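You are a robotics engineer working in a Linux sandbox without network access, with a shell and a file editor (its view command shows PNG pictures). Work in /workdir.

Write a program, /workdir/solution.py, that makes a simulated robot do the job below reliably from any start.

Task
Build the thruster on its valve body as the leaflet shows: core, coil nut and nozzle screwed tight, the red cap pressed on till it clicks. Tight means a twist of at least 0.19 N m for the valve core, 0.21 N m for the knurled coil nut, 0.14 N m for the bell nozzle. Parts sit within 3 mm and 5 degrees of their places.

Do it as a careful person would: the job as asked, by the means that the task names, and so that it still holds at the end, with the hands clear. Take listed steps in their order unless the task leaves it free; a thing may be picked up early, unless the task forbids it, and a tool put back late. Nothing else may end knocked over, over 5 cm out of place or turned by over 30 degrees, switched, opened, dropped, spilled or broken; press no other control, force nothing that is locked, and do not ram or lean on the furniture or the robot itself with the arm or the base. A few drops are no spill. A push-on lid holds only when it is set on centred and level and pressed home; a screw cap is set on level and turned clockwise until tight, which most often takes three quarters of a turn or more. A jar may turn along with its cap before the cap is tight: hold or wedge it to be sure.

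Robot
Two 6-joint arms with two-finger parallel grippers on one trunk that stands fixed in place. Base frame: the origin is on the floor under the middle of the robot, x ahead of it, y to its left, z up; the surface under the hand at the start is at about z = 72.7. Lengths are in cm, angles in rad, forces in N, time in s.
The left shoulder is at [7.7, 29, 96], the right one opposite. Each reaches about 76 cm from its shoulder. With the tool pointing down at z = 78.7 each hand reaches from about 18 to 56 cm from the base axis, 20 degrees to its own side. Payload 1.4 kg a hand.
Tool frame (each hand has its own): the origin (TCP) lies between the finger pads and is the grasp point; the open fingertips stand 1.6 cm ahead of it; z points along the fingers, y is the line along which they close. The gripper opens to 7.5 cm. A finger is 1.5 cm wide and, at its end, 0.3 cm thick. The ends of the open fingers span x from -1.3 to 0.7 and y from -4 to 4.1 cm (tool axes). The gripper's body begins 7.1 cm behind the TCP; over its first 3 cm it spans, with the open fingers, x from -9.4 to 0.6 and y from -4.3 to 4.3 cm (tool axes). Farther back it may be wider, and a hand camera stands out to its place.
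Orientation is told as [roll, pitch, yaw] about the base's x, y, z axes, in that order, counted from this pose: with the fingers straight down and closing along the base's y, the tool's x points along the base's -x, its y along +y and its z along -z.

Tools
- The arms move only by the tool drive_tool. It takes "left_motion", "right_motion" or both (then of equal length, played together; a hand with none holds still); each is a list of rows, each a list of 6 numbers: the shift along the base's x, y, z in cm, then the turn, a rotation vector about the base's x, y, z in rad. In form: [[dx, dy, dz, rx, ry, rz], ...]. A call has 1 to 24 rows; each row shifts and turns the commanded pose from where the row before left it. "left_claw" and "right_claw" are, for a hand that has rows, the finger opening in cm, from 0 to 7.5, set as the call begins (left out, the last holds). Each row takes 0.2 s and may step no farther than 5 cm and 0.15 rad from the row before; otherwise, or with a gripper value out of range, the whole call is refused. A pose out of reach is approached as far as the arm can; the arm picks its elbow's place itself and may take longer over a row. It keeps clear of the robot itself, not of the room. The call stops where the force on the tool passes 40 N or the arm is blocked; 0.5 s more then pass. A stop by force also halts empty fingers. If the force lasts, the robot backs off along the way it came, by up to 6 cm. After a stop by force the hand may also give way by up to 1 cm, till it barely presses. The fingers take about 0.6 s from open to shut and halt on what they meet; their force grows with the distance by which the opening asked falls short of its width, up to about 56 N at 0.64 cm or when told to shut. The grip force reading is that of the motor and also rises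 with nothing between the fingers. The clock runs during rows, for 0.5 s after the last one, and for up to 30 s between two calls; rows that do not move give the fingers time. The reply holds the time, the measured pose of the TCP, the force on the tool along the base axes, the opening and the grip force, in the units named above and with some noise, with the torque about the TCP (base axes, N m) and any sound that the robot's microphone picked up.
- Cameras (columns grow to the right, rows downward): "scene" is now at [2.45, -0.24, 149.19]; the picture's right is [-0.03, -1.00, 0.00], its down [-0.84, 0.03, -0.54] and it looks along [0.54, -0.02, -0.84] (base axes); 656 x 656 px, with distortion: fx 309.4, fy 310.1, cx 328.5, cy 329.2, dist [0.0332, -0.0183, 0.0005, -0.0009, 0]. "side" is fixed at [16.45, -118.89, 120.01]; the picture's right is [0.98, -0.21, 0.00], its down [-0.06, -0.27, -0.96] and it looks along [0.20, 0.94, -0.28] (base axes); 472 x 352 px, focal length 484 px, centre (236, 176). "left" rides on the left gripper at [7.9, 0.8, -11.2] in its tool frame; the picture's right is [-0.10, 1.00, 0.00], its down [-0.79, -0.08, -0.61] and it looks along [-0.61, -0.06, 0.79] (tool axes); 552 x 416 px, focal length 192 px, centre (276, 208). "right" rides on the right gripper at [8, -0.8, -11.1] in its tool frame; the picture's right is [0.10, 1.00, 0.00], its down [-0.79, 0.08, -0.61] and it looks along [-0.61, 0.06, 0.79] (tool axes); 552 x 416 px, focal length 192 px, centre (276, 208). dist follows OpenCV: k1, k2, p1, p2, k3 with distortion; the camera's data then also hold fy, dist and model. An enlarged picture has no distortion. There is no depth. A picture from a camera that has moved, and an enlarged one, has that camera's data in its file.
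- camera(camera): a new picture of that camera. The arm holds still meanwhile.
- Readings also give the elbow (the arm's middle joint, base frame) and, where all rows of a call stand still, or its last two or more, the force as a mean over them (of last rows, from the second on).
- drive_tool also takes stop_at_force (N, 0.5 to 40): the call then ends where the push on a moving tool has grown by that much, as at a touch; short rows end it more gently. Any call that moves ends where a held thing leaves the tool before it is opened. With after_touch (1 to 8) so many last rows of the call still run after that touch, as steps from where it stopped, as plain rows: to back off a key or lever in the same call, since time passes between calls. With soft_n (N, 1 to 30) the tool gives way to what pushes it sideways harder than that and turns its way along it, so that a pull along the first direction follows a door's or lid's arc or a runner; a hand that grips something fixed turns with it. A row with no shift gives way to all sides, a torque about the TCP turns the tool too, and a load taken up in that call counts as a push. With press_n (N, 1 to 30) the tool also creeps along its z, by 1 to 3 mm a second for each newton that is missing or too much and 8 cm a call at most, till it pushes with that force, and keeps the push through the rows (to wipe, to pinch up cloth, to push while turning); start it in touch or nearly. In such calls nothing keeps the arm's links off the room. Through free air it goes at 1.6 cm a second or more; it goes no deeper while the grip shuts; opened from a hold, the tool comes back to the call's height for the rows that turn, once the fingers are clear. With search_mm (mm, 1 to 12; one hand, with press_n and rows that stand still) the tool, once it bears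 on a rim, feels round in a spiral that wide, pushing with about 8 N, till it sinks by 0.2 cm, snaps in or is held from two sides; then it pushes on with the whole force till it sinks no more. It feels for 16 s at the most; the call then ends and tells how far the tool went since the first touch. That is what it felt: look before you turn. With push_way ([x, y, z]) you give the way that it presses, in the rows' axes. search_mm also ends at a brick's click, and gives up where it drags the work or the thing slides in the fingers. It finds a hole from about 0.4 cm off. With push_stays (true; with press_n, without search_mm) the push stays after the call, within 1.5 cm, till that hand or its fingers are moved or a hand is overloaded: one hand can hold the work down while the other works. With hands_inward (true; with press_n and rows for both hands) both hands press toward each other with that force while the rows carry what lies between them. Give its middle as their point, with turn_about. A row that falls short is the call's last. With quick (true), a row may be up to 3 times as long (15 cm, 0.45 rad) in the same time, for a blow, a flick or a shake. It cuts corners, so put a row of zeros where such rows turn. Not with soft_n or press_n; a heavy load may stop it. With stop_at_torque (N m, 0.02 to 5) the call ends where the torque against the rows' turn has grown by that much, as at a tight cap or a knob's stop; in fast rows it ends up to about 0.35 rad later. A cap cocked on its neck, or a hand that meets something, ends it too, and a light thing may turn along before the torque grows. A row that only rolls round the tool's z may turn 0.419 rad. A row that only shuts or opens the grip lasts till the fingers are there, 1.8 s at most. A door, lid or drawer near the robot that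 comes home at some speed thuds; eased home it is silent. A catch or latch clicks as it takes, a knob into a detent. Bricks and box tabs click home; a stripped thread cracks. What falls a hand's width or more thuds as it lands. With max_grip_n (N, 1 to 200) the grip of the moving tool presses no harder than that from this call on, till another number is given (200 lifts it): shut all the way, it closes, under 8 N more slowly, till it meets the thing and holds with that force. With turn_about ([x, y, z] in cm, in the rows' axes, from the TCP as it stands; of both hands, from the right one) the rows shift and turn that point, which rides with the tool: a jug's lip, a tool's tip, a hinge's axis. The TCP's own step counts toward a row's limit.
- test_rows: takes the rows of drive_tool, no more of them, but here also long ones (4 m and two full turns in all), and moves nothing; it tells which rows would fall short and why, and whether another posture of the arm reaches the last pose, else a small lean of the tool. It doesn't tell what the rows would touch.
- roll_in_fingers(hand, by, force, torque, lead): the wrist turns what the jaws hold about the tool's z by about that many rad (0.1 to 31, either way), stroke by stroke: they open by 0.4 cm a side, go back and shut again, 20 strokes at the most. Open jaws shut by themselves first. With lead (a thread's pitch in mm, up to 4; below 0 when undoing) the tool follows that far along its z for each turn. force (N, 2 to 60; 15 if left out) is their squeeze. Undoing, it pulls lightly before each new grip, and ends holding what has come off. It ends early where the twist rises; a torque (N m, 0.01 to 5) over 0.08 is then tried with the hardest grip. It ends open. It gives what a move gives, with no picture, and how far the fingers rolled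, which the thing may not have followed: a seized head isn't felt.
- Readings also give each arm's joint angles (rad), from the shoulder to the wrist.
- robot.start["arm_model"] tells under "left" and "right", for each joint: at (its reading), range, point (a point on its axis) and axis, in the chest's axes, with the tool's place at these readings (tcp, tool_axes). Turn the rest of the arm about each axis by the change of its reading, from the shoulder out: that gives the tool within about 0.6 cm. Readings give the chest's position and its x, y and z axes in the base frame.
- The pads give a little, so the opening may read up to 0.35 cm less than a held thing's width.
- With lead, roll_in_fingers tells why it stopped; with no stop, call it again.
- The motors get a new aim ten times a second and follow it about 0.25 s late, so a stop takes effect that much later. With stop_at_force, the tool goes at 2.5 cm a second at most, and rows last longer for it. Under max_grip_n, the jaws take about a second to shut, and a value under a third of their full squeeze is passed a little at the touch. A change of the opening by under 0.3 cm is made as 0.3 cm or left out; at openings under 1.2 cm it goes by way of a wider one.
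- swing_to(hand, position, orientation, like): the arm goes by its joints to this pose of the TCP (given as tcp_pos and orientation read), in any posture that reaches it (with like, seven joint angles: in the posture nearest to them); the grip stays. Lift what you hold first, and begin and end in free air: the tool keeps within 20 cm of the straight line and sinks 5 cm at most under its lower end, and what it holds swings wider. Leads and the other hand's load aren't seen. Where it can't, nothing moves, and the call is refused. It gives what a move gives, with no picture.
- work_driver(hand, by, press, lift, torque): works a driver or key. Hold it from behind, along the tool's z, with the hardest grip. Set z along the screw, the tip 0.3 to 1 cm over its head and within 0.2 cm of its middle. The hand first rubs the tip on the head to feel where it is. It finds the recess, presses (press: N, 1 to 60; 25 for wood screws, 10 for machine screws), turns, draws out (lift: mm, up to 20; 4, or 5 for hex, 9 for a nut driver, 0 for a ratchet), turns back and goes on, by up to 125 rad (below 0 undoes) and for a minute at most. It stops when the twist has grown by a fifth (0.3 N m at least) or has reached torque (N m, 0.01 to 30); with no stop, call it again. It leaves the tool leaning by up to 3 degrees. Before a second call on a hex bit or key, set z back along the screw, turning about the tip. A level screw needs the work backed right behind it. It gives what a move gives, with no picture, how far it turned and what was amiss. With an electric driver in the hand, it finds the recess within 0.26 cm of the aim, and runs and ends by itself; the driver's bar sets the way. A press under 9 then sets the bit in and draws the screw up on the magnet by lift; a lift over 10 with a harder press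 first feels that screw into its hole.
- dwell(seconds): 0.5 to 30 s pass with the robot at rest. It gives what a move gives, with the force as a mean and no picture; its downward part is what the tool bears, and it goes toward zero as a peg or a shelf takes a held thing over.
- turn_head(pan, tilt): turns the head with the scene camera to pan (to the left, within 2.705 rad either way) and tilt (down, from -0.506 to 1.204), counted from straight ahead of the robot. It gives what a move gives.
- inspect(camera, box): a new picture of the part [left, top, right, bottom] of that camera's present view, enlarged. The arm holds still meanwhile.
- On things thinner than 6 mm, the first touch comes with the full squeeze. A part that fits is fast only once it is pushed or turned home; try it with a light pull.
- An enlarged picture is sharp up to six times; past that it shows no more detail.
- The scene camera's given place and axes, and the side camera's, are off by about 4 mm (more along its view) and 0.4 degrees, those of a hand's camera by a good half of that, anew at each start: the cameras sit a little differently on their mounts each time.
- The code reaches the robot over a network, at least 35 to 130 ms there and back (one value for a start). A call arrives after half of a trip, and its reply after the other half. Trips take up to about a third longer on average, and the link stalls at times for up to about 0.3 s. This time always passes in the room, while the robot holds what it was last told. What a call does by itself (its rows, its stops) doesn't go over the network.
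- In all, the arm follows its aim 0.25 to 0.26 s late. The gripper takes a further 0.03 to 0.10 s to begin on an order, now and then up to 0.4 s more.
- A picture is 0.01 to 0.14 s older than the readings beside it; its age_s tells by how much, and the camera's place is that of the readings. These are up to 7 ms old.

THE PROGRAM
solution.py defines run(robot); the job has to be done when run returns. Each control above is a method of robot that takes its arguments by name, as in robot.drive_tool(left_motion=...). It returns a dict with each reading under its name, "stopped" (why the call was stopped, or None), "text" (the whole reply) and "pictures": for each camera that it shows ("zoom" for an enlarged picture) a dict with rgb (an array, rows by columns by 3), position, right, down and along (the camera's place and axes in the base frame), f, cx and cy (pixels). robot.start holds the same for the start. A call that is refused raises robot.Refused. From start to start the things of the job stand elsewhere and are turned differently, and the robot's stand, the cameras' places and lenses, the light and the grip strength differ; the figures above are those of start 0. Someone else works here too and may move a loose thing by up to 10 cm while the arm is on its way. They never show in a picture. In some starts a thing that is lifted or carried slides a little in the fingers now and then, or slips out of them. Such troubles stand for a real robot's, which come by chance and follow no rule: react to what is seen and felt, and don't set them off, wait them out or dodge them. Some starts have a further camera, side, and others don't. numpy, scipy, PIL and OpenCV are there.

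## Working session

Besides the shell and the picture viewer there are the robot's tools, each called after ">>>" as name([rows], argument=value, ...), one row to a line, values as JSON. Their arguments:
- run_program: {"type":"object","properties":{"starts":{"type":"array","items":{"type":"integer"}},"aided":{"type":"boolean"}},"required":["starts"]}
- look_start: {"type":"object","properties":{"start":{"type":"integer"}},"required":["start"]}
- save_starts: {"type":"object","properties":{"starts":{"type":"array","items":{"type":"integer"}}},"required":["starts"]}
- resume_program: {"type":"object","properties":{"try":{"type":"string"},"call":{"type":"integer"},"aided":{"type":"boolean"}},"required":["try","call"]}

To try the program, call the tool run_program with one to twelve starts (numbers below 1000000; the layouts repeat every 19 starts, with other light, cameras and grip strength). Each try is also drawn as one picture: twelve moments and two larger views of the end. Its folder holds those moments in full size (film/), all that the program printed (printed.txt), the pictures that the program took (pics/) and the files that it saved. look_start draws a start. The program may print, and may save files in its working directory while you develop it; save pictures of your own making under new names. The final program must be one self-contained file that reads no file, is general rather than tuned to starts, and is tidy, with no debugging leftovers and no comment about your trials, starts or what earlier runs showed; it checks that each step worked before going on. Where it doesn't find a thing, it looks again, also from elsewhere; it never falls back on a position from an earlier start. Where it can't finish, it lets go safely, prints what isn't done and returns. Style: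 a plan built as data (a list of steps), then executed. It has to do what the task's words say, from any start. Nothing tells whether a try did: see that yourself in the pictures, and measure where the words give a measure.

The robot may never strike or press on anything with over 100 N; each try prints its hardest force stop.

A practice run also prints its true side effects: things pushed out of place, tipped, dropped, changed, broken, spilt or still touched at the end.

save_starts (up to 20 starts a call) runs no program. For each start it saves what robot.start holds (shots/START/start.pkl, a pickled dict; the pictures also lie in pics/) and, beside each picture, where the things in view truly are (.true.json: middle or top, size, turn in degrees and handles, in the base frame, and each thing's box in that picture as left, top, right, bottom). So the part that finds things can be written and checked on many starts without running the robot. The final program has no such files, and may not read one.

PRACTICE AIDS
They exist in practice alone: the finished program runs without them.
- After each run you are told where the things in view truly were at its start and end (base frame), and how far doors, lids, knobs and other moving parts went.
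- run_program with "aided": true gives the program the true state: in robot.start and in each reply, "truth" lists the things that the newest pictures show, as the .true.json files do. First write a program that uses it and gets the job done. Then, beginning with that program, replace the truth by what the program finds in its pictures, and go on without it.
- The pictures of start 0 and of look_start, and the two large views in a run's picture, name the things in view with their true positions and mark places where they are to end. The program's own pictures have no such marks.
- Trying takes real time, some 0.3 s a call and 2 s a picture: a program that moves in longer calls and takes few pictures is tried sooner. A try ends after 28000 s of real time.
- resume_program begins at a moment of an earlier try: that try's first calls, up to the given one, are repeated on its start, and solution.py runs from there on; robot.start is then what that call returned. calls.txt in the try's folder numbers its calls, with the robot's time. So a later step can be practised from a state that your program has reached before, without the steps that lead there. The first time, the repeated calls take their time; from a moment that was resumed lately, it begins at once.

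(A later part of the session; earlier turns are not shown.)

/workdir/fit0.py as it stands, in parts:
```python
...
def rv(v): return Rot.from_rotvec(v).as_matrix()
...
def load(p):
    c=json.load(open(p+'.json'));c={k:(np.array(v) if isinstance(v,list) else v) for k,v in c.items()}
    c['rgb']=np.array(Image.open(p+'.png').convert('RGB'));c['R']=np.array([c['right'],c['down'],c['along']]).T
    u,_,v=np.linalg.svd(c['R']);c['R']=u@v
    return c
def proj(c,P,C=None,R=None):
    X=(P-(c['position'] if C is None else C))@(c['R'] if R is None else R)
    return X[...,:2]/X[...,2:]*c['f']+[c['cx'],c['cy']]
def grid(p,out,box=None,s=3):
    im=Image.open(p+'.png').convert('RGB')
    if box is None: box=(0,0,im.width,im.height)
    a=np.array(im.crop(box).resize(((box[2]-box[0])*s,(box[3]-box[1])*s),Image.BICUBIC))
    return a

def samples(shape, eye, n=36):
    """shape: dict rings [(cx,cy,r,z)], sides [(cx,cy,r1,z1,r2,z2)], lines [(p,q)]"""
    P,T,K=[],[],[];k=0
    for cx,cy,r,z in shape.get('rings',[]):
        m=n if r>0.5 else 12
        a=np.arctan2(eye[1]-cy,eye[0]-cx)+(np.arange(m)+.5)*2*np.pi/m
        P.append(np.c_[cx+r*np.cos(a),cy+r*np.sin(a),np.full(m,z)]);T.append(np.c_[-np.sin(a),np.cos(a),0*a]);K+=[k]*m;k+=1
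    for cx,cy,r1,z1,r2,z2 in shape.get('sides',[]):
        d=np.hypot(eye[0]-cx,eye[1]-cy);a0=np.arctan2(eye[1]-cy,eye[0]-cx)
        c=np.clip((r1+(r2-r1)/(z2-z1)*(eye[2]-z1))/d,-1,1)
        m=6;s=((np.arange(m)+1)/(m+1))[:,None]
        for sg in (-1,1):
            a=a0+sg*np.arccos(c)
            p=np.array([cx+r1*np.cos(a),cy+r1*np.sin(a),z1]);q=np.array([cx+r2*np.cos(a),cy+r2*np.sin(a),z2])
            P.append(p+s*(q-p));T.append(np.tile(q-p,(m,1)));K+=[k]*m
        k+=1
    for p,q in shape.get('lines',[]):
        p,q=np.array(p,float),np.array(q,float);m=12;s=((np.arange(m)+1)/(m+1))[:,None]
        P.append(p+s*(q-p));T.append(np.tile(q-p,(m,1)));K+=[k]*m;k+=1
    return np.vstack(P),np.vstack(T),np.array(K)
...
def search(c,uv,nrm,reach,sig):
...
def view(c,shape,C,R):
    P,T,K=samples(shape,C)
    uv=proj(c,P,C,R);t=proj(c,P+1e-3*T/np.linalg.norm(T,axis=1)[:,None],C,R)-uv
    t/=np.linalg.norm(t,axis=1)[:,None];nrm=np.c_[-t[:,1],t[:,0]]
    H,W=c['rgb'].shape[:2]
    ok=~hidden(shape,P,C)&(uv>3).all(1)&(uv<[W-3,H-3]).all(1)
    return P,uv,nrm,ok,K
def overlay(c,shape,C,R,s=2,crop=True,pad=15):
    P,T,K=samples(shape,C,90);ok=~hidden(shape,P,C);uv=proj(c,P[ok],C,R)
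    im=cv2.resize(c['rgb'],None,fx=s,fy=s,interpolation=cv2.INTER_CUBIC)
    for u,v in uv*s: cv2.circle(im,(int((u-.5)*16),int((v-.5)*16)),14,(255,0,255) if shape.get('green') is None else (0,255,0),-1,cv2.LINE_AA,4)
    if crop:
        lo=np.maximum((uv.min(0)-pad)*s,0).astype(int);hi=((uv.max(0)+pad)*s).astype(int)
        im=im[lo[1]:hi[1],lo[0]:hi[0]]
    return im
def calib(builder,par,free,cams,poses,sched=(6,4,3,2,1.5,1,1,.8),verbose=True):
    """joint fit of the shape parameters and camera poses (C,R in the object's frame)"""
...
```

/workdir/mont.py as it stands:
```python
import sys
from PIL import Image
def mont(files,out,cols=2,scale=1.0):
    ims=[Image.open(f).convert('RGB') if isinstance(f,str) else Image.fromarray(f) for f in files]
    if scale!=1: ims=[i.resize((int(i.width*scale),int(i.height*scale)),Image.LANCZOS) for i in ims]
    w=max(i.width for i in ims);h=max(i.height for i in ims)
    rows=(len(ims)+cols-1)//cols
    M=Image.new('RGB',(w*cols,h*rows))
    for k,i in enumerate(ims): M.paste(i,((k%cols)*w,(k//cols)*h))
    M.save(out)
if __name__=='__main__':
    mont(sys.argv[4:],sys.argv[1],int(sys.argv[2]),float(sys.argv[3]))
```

View /workdir/v/a.png

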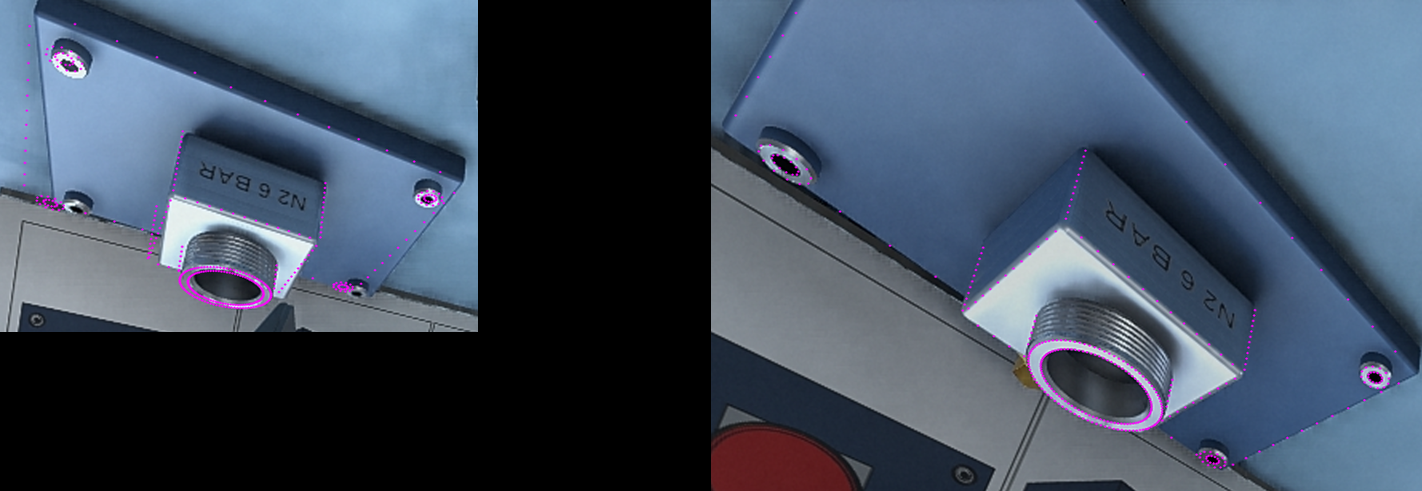

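```bash
cd /workdir; python3 -c "
from fit0 import *
from mont import mont
P='runs/007_start0/pics/';Q='runs/005_start0/pics/'
mont([grid(Q+'030_zoom','',(130,0,380,300),3),grid(Q+'024_zoom','',(170,30,420,290),3),grid('runs/002_start0/pics/009_zoom','',(240,105,430,315),4),grid('runs/002_start0/pics/009_zoom','',(25,370,215,530),4)],'v/a.png',2,.85)
"
```

```text
(no output)
```

View /workdir/v/a.png

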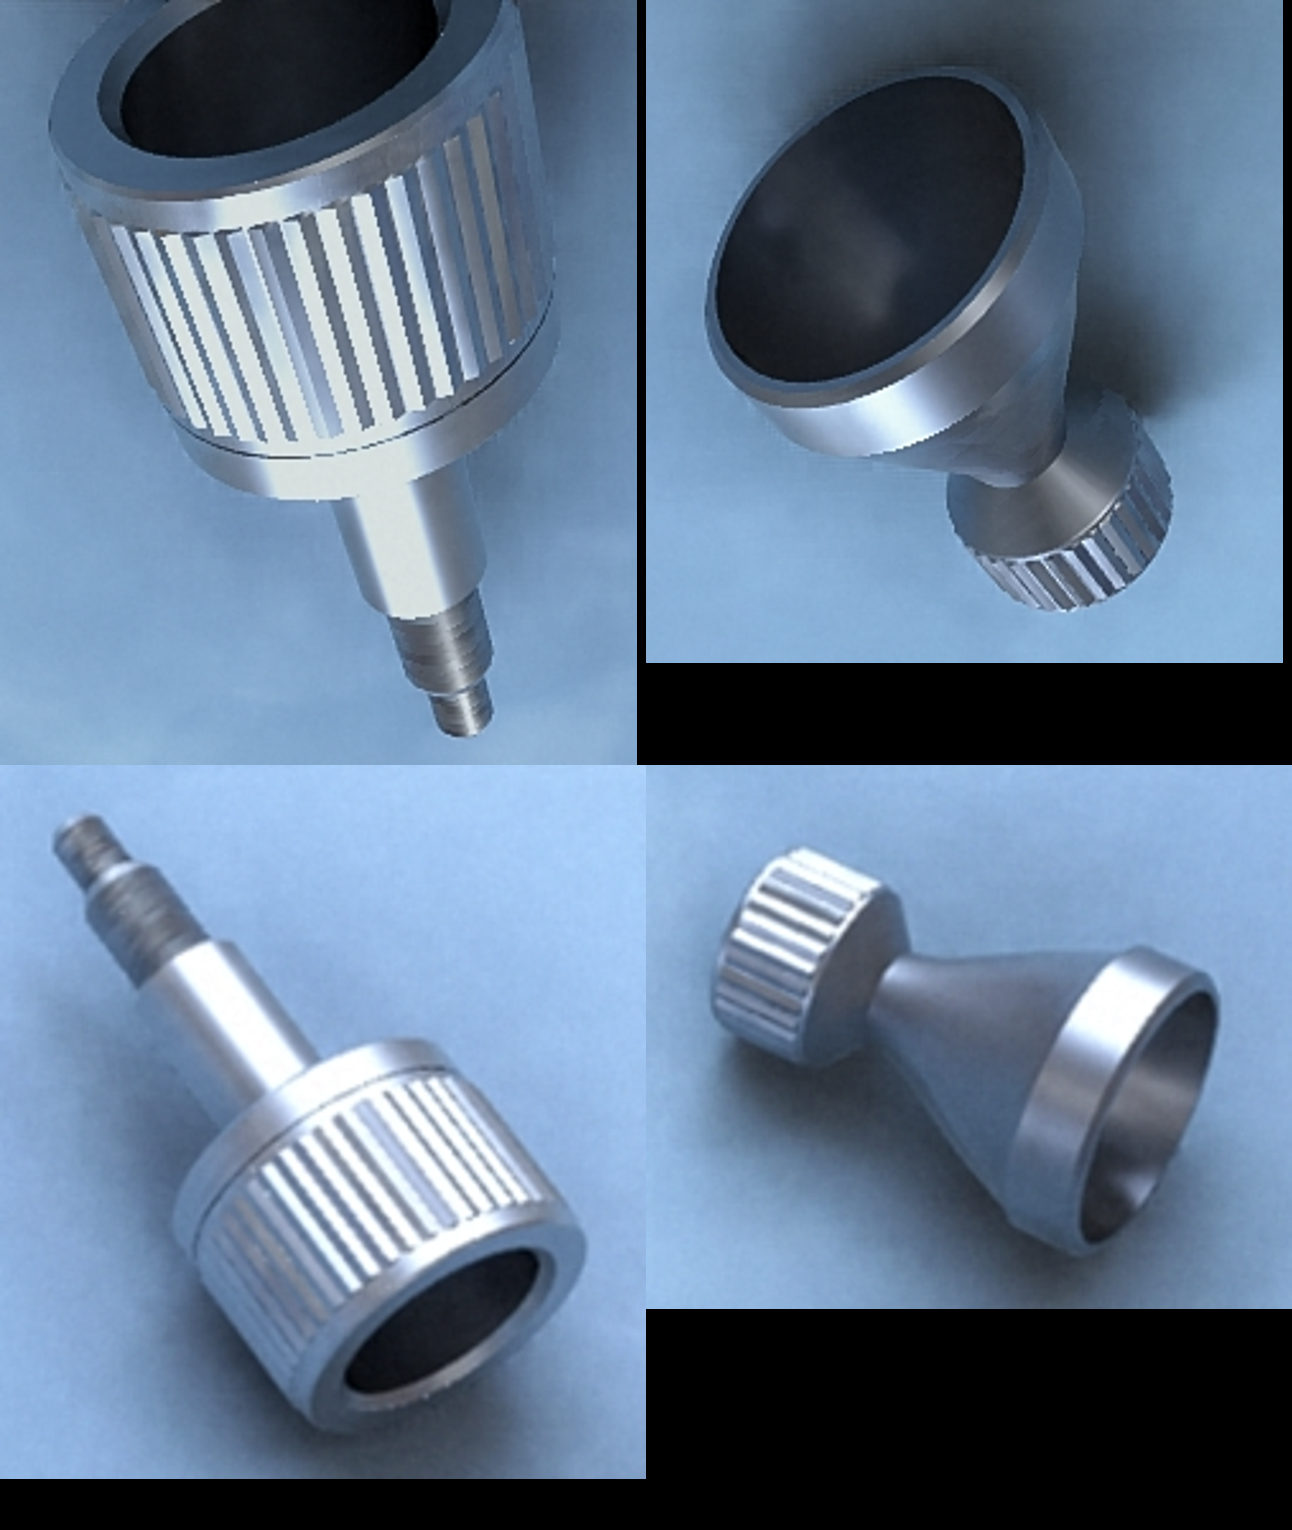

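View /workdir/v/a.png

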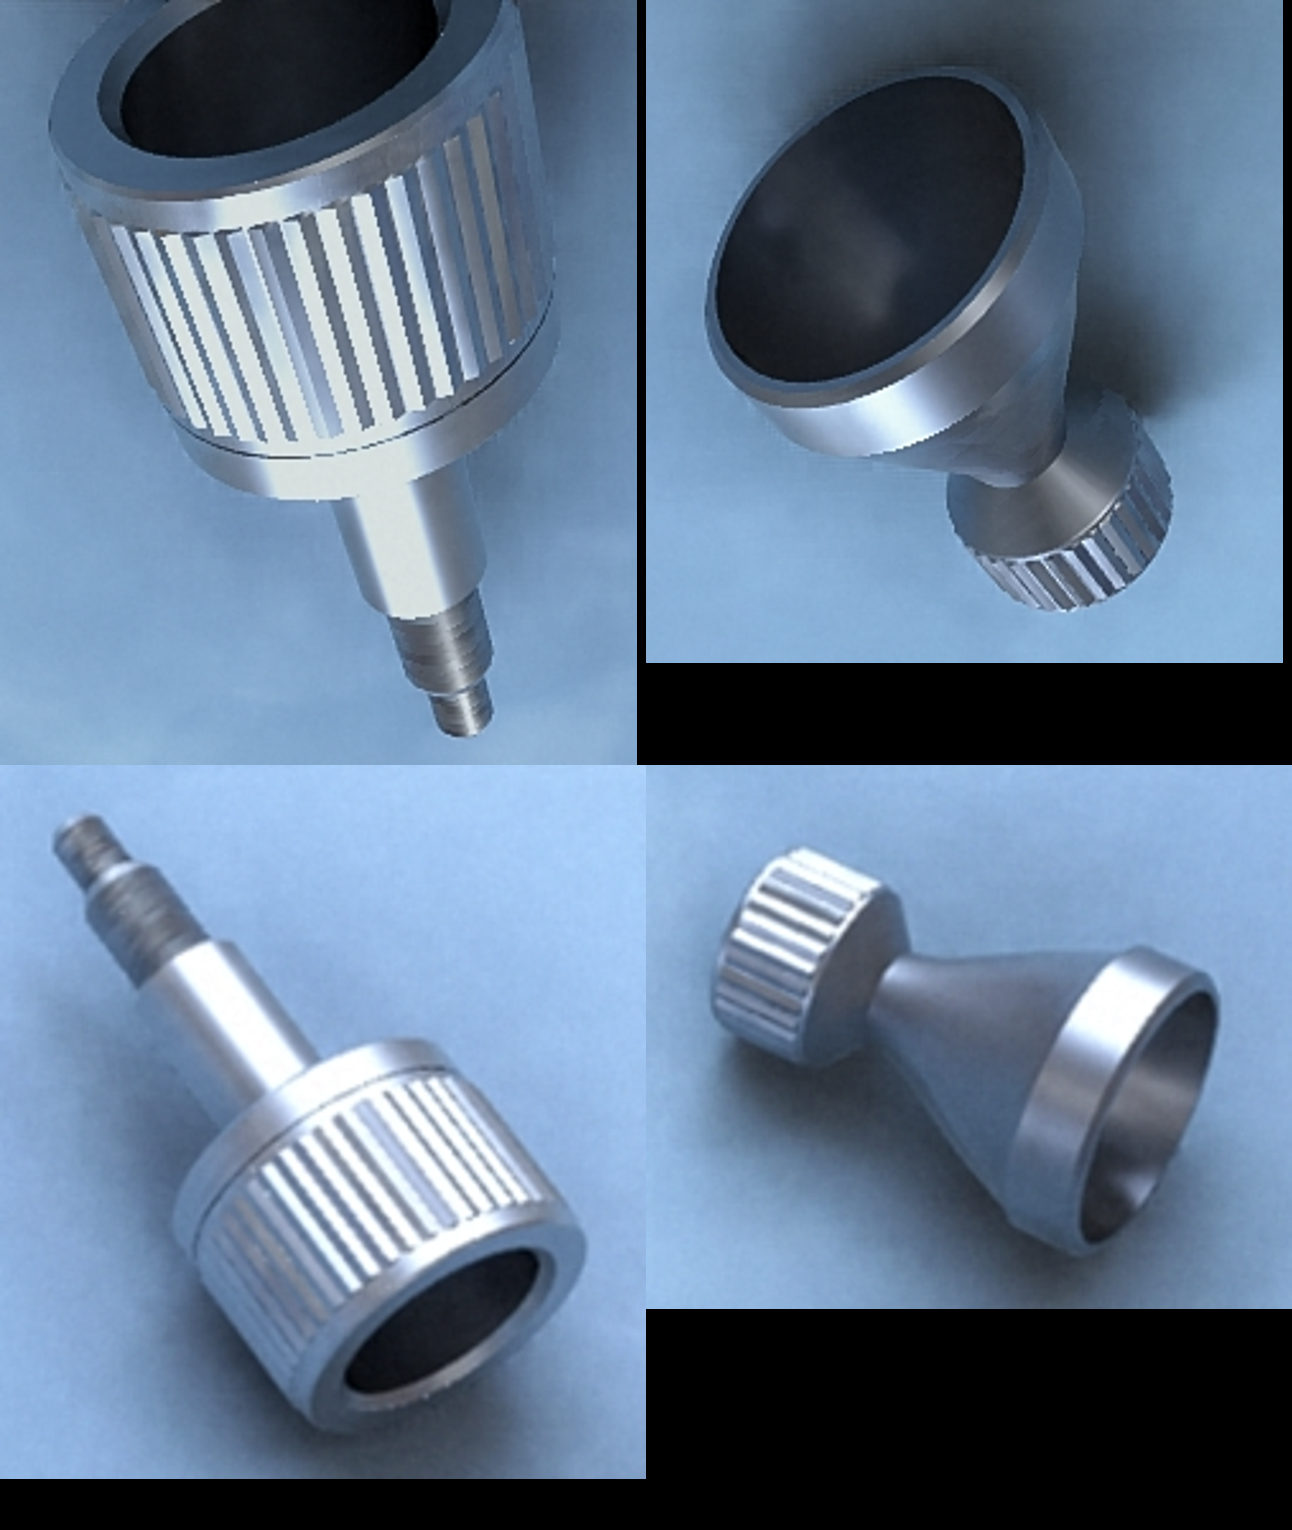

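```bash
cd /workdir; sed -i 's/m=n if r>0.5 else 12/m=n if (cx==0 and cy==0) else 12/' fit0.py; time python3 c2.py && python3 -c "
from PIL import Image
print(Image.open('/workdir/v/a.png').size)"
```

```text
{'R': 2.1, 'c': 0.1, 'h': 3.403, 'g': 2.806, 'k0': 0.345, 'rb': 1.485, 'rc': 1.6, 'cb': 0.02, 'r1': 0.595, 'z1': 6.473, 'r2': 0.596, 'z2': 7.933, 'r3': 0.4, 'H': 9.1}
 rms [0.91, 0.79, 0.78, 1.08]
{'rk': 1.229, 'zk': 1.355, 'rt': 0.526, 'zt': 1.929, 'rm': 1.349, 'zm': 3.5, 'rb': 1.86, 'zb': 4.601, 'R': 1.9, 'c': 0.08, 'H': 5.5, 'ri': 1.683}
 rms [0.53, 0.56, 0.49]
(1868, 956)
real	0m5.734s
user	0m10.454s
sys	0m0.104s
```

View /workdir/v/a.png

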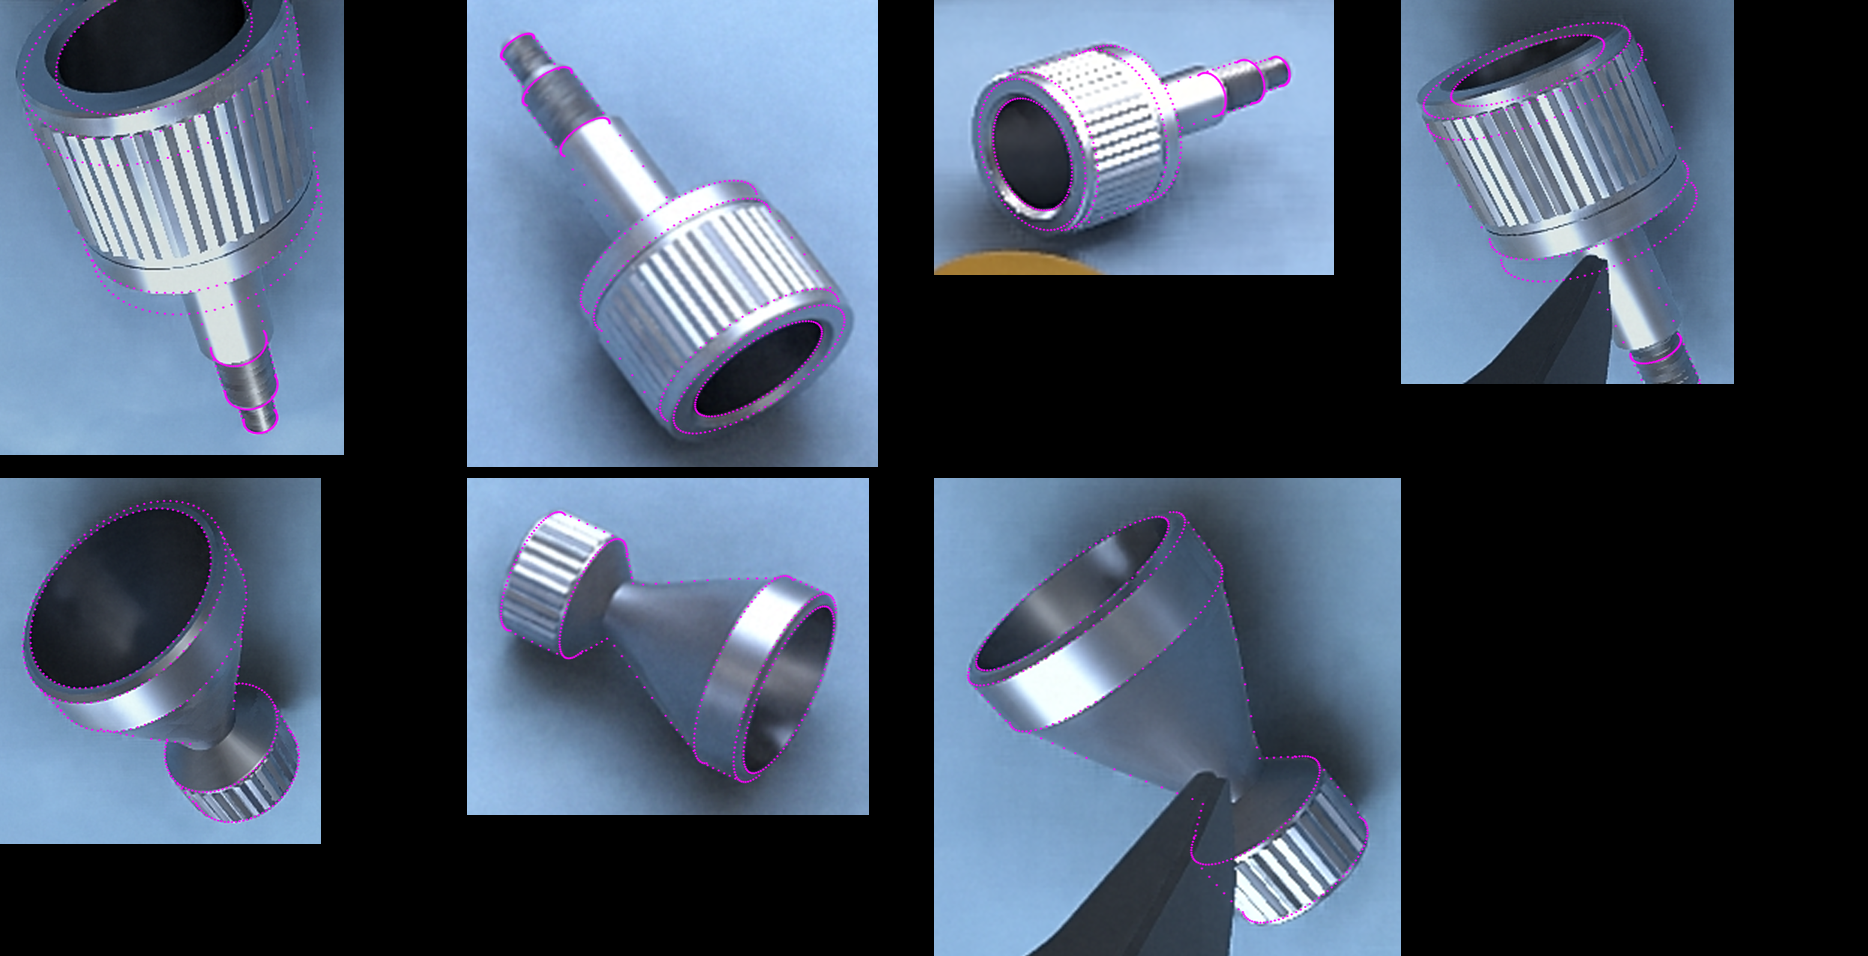

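```bash
cd /workdir; cat >> fit0.py <<'EOF'

def refine(c,sh,C,R,sched=(6,4,3,2,1.5,1,1)):
    for sig in sched:
        P,uv,nrm,ok,K=view(c,sh,C,R);P,uv,nrm=P[ok],uv[ok],nrm[ok]
        d,w=search(c,uv,nrm,int(2.5*sig+1),sig)
        o=P.mean(0)
        def mv(x): Q=rv(x[3:]/5);return o+Q@(C-o)+x[:3],Q@R
        J=np.array([((proj(c,P,*mv(1e-4*e))-uv)*nrm).sum(1)/1e-4 for e in np.eye(6)]).T
        x=np.zeros(6)
        for _ in range(4):
            W=w/(1+((J@x-d)/(.6*sig))**2)
            x=np.linalg.solve(J.T@(W[:,None]*J)+np.eye(6)*4*sig**2,J.T@(W*d))
        C,R=mv(x)
    return (w*np.exp(-.5*(J@x-d)**2/.7**2)).mean(),C,R
def multi(c,sh,C,R,n=40,seed=0,amp=1.):
    g=np.random.default_rng(seed);out=[]
    for i in range(n):
        Q=rv(g.normal(size=3)*.05*amp);d=np.linalg.norm(C)
        out.append(refine(c,sh,Q@(C+R@(g.normal(size=3)*[.1,.1,.03*d]*amp)),Q@R))
    return max(out,key=lambda o:o[0])[1:]
EOF
cat > c3.py <<'EOF'
from fit0 import *
from mont import mont
P='runs/007_start0/pics/';Q='runs/005_start0/pics/';S='runs/002_start0/pics/'
ims=[]
cams=[load(Q+'030_zoom'),load(S+'009_zoom'),load(P+'004_zoom')]
poses=[two(cams[0],(130+282/2.55,70/2.55),2.1,(130+464/2.55,720/2.55),2.1,9.1),
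 two(cams[1],(240+445/3.4,105+(1318-765)/3.4),2.1,(240+78/3.4,105+(830-765)/3.4),2.1,9.1),
 two(cams[2],(165/.7,137/.7),2.1,(244/.7,318/.7),2.1,9.1)]
par=defaults(core);par.update(h=3.3,g=2.75,z1=6.4,z2=7.95,k0=.45)
for it in range(2):
    poses=[multi(c,core(**par),*p) for c,p in zip(cams,poses)]
    par,poses=calib(core,par,['h','g','k0','rb','z1','r2','z2','r3','H'],cams,poses,sched=(3,2,2,1.5,1,1,.8))
ims+=[overlay(c,core(**par),*p,s=s) for c,p,s in zip(cams,poses,(2,3,2))]
def up(c,uv,H):
    return rel(c,back(c,uv,72.7+H)-[0,0,H],np.eye(3))
def m(u,v,col,row): return ((u-386.4*col)/.7,(v-291.2*row)/.7)
for name,par,free,views in [
  ('coil',dict(R=2.,H=2.8,c=.1,rh=.8,rc=.97,ch=.15),['c','rh','rc','ch','H'],[(P+'040_zoom',m(570,1057,1,3),.8),(S+'010_zoom',(180,447),1)]),
  ('shield',dict(R=2.4,H=1.9,c=.1,rh=.8,rc=.9,ch=.1),['c','rh','rc','H'],[(Q+'035_zoom',(239/.9,(932-749)/.9),1),(P+'011_zoom',m(968,178,2,0),1),(S+'009_zoom',(537,319),1)]),
  ('nut',dict(R=1.5,H=1.4,c=.1,rh=.6,rc=.7,ch=.1),['c','rh','rc','H'],[(Q+'018_zoom',(271/.9,(558-374.4)/.9),1),(P+'021_zoom',m(236,474,0,1),1),(S+'008_zoom',(135,361),1)]),
  ('filter',dict(R=1.,H=2.6,c=.1,rh=0,rc=.7,ch=.1),['c','H'],[(Q+'012_zoom',((1300-993.6)/.9,206/.9),1),(P+'016_zoom',m(1400,193,3,0),1),(S+'008_zoom',(208,480),1)]),
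  ('cap',dict(R=2.3,H=1.6,c=.1,rh=0,rc=.7,ch=.1),['c','H'],[(P+'045_zoom',m(949,1032,2,3),.85),(S+'010_zoom',(260,263),1)])]:
    cams=[load(v[0]) for v in views];poses=[up(c,v[1],par['H']) for c,v in zip(cams,views)]
    for it in range(2):
        poses=[multi(c,ring(**par),*p,n=25,amp=1.5 if it==0 else .5) for c,p in zip(cams,poses)]
        print(name,end=' ')
        par,poses=calib(ring,par,free,cams,poses,sched=(2,1.5,1,1,.8),verbose=it)
    ims+=[overlay(c,ring(**par),*p,s=2) for c,p in list(zip(cams,poses))[:1]]
mont(ims,'v/a.png',4,.7)
EOF
export OMP_NUM_THREADS=1 OPENBLAS_NUM_THREADS=1; time python3 c3.py
```

```text
{'R': 2.1, 'c': 0.1, 'h': 3.186, 'g': 2.606, 'k0': 0.299, 'rb': 1.406, 'rc': 1.6, 'cb': 0.15, 'r1': 0.75, 'z1': 6.129, 'r2': 0.578, 'z2': 7.641, 'r3': 0.384, 'H': 8.758}
 rms [0.65, 0.55, 1.11]
{'R': 2.1, 'c': 0.1, 'h': 3.174, 'g': 2.592, 'k0': 0.285, 'rb': 1.412, 'rc': 1.6, 'cb': 0.15, 'r1': 0.75, 'z1': 6.131, 'r2': 0.575, 'z2': 7.641, 'r3': 0.383, 'H': 8.757}
 rms [0.62, 0.57, 0.67]
coil coil {'R': 2.0, 'H': 2.807, 'c': 0.049, 'rh': 0.842, 'rc': 0.992, 'ch': 0.152}
 rms [0.55, 0.75]
shield shield {'R': 2.4, 'H': 1.95, 'c': 0.003, 'rh': 0.871, 'rc': 0.896, 'ch': 0.1}
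 rms [0.79, 0.88, 0.66]
nut nut {'R': 1.5, 'H': 1.337, 'c': 0.084, 'rh': 0.645, 'rc': 0.661, 'ch': 0.1}
 rms [0.66, 0.77, 0.87]
filter filter {'R': 1.0, 'H': 2.626, 'c': 0.12, 'rh': 0.0, 'rc': 0.7, 'ch': 0.1}
 rms [0.49, 0.3, 0.51]
cap Traceback (most recent call last):
  File "/workdir/c3.py", line 27, in <module>
    par,poses=calib(ring,par,free,cams,poses,sched=(2,1.5,1,1,.8),verbose=it)
              ~~~~~^^^^^^^^^^^^^^^^^^^^^^^^^^^^^^^^^^^^^^^^^^^^^^^^^^^^^^^^^^
  File "/workdir/fit0.py", line 105, in calib
    r=least_squares(res,np.zeros(len(free)+6*len(cams)),loss='cauchy',f_scale=sig/2,max_nfev=6,diff_step=None)
    return func(*args, **kwargs)
    result = trf(vector_fun.fun, vector_fun.jac, x0, f0, J0, lb, ub, ftol, xtol,
                 gtol, max_nfev, x_scale, loss_function, tr_solver,
                 tr_options.copy(), verbose, callback=callback_wrapped)
    return trf_no_bounds(
        fun, jac, x0, f0, J0, ftol, xtol, gtol, max_nfev, x_scale,
        loss_function, tr_solver, tr_options, verbose, callback=callback)
    f_new = fun(x_new)
    self._update_fun()
    ~~~~~~~~~~~~~~~~^^
    self.f = self.fun_wrapped(xp_copy(self.x))
             ~~~~~~~~~~~~~~~~^^^^^^^^^^^^^^^^^
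    return np.atleast_1d(self.fun(x))
                         ~~~~~~~~^^^
    return self.f(x, *self.args, **self.kwargs)
           ~~~~~~^^^^^^^^^^^^^^^^^^^^^^^^^^^^^^
  File "/workdir/fit0.py", line 103, in res
    out.append(np.sqrt(w)*((proj(c,samples(sh,C)[0],C,R)-tg)*nrm).sum(1))
                            ~~~~~~~~~~~~~~~~~~~~~~~~~~~~^~~
ValueError: operands could not be broadcast together with shapes (144,2) (120,2) 

real	0m15.158s
user	0m15.036s
sys	0m0.108s
```

```bash
cd /workdir; sed -i "s/par.update(h=3.3,g=2.75,z1=6.4,z2=7.95,k0=.45)/par.update(R=2.15,h=3.3,g=2.7,z1=6.4,z2=7.95,k0=.3)/; s/\['h','g','k0','rb','z1','r2','z2','r3','H'\]/['R','h','g','k0','rb','r1','z1','r2','z2','r3']/; s/('cap',dict(R=2.3,H=1.6,c=.1,rh=0,rc=.7,ch=.1),\['c','H'\]/('cap',dict(R=2.3,H=1.6,c=.12,rh=0,rc=.7,ch=.1),['H']/" c3.py; export OMP_NUM_THREADS=1 OPENBLAS_NUM_THREADS=1; python3 c3.py 2>&1 | tail -14 | cut -c1-220
```

```text
{'R': 2.175, 'c': 0.1, 'h': 3.312, 'g': 2.71, 'k0': 0.298, 'rb': 1.464, 'rc': 1.6, 'cb': 0.15, 'r1': 0.808, 'z1': 6.337, 'r2': 0.601, 'z2': 7.939, 'r3': 0.399, 'H': 9.1}
 rms [0.53, 0.49, 1.01]
{'R': 2.181, 'c': 0.1, 'h': 3.296, 'g': 2.693, 'k0': 0.297, 'rb': 1.467, 'rc': 1.6, 'cb': 0.15, 'r1': 0.808, 'z1': 6.342, 'r2': 0.597, 'z2': 7.941, 'r3': 0.399, 'H': 9.1}
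 rms [0.53, 0.51, 0.59]
coil coil {'R': 2.0, 'H': 2.807, 'c': 0.049, 'rh': 0.842, 'rc': 0.992, 'ch': 0.152}
 rms [0.55, 0.75]
shield shield {'R': 2.4, 'H': 1.95, 'c': 0.003, 'rh': 0.871, 'rc': 0.896, 'ch': 0.1}
 rms [0.79, 0.88, 0.66]
nut nut {'R': 1.5, 'H': 1.337, 'c': 0.084, 'rh': 0.645, 'rc': 0.661, 'ch': 0.1}
 rms [0.66, 0.77, 0.87]
filter filter {'R': 1.0, 'H': 2.626, 'c': 0.12, 'rh': 0.0, 'rc': 0.7, 'ch': 0.1}
 rms [0.49, 0.3, 0.51]
cap cap {'R': 2.3, 'H': 1.672, 'c': 0.12, 'rh': 0.0, 'rc': 0.7, 'ch': 0.1}
 rms [0.91, 0.6]
```

View /workdir/v/a.png

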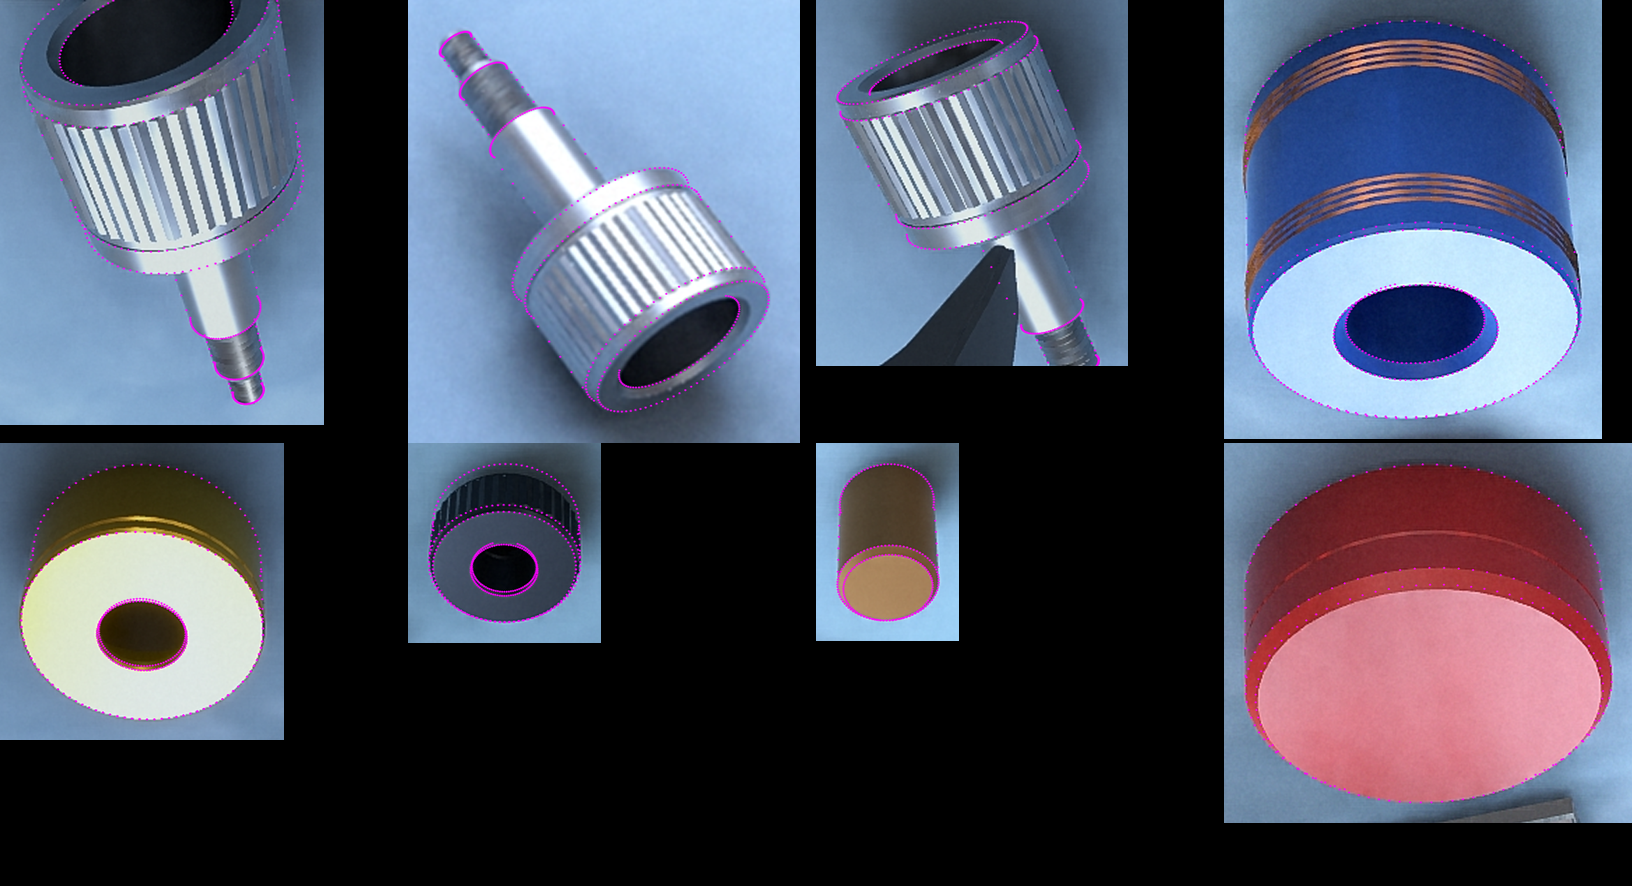

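```bash
cd /workdir
python3 -c "
from fit0 import *
from mont import mont
mont(['runs/003_start7/pics/004_zoom.png','runs/003_start9/pics/004_zoom.png','runs/003_start8/pics/004_zoom.png','runs/003_start2/pics/005_zoom.png'],'v/a.png',2,1)
c=load('start0/pics/000_scene');s=load('start0/pics/000_side')
def und(c,uv):
    K=np.array([[c['f'],0,c['cx']],[0,c['fy'],c['cy']],[0,0,1]]);x=cv2.undistortPoints(np.array([[uv]],float),K,np.array(c['dist']))[0,0];return x*c['f']+[c['cx'],c['cy']]
for z in (84,86,88,90):
    P=np.array([back(c,und(c,uv),z) for uv in [(85,451),(563,440),(38,620),(603,597)]]);print(z,P.round(1).tolist(),proj(s,P[1]).round())
c=load('runs/002_start0/pics/003_zoom');print(back(c,(632,553),72.9),back(c,(0,613),72.9),back(c,(628,61),99.2),back(c,(0,104),99.2))
"
```

```text
84 [[17.7, 47.3, 84.0], [16.4, -48.1, 84.0], [-7.6, 45.3, 84.0], [-7.9, -44.0, 84.0]] [142. 271.]
86 [[17.2, 45.9, 86.0], [16.0, -46.6, 86.0], [-7.3, 43.9, 86.0], [-7.5, -42.6, 86.0]] [138. 256.]
88 [[16.7, 44.4, 88.0], [15.6, -45.1, 88.0], [-7.0, 42.5, 88.0], [-7.2, -41.3, 88.0]] [134. 241.]
90 [[16.3, 43.0, 90.0], [15.2, -43.7, 90.0], [-6.7, 41.1, 90.0], [-6.9, -40.0, 90.0]] [131. 226.]
[ 63.79537424 -13.7830905   72.9       ] [60.1899577  27.92052276 72.9       ] [ 78.74288018 -12.40911527  99.2       ] [75.91244603 23.11735634 99.2       ]
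```

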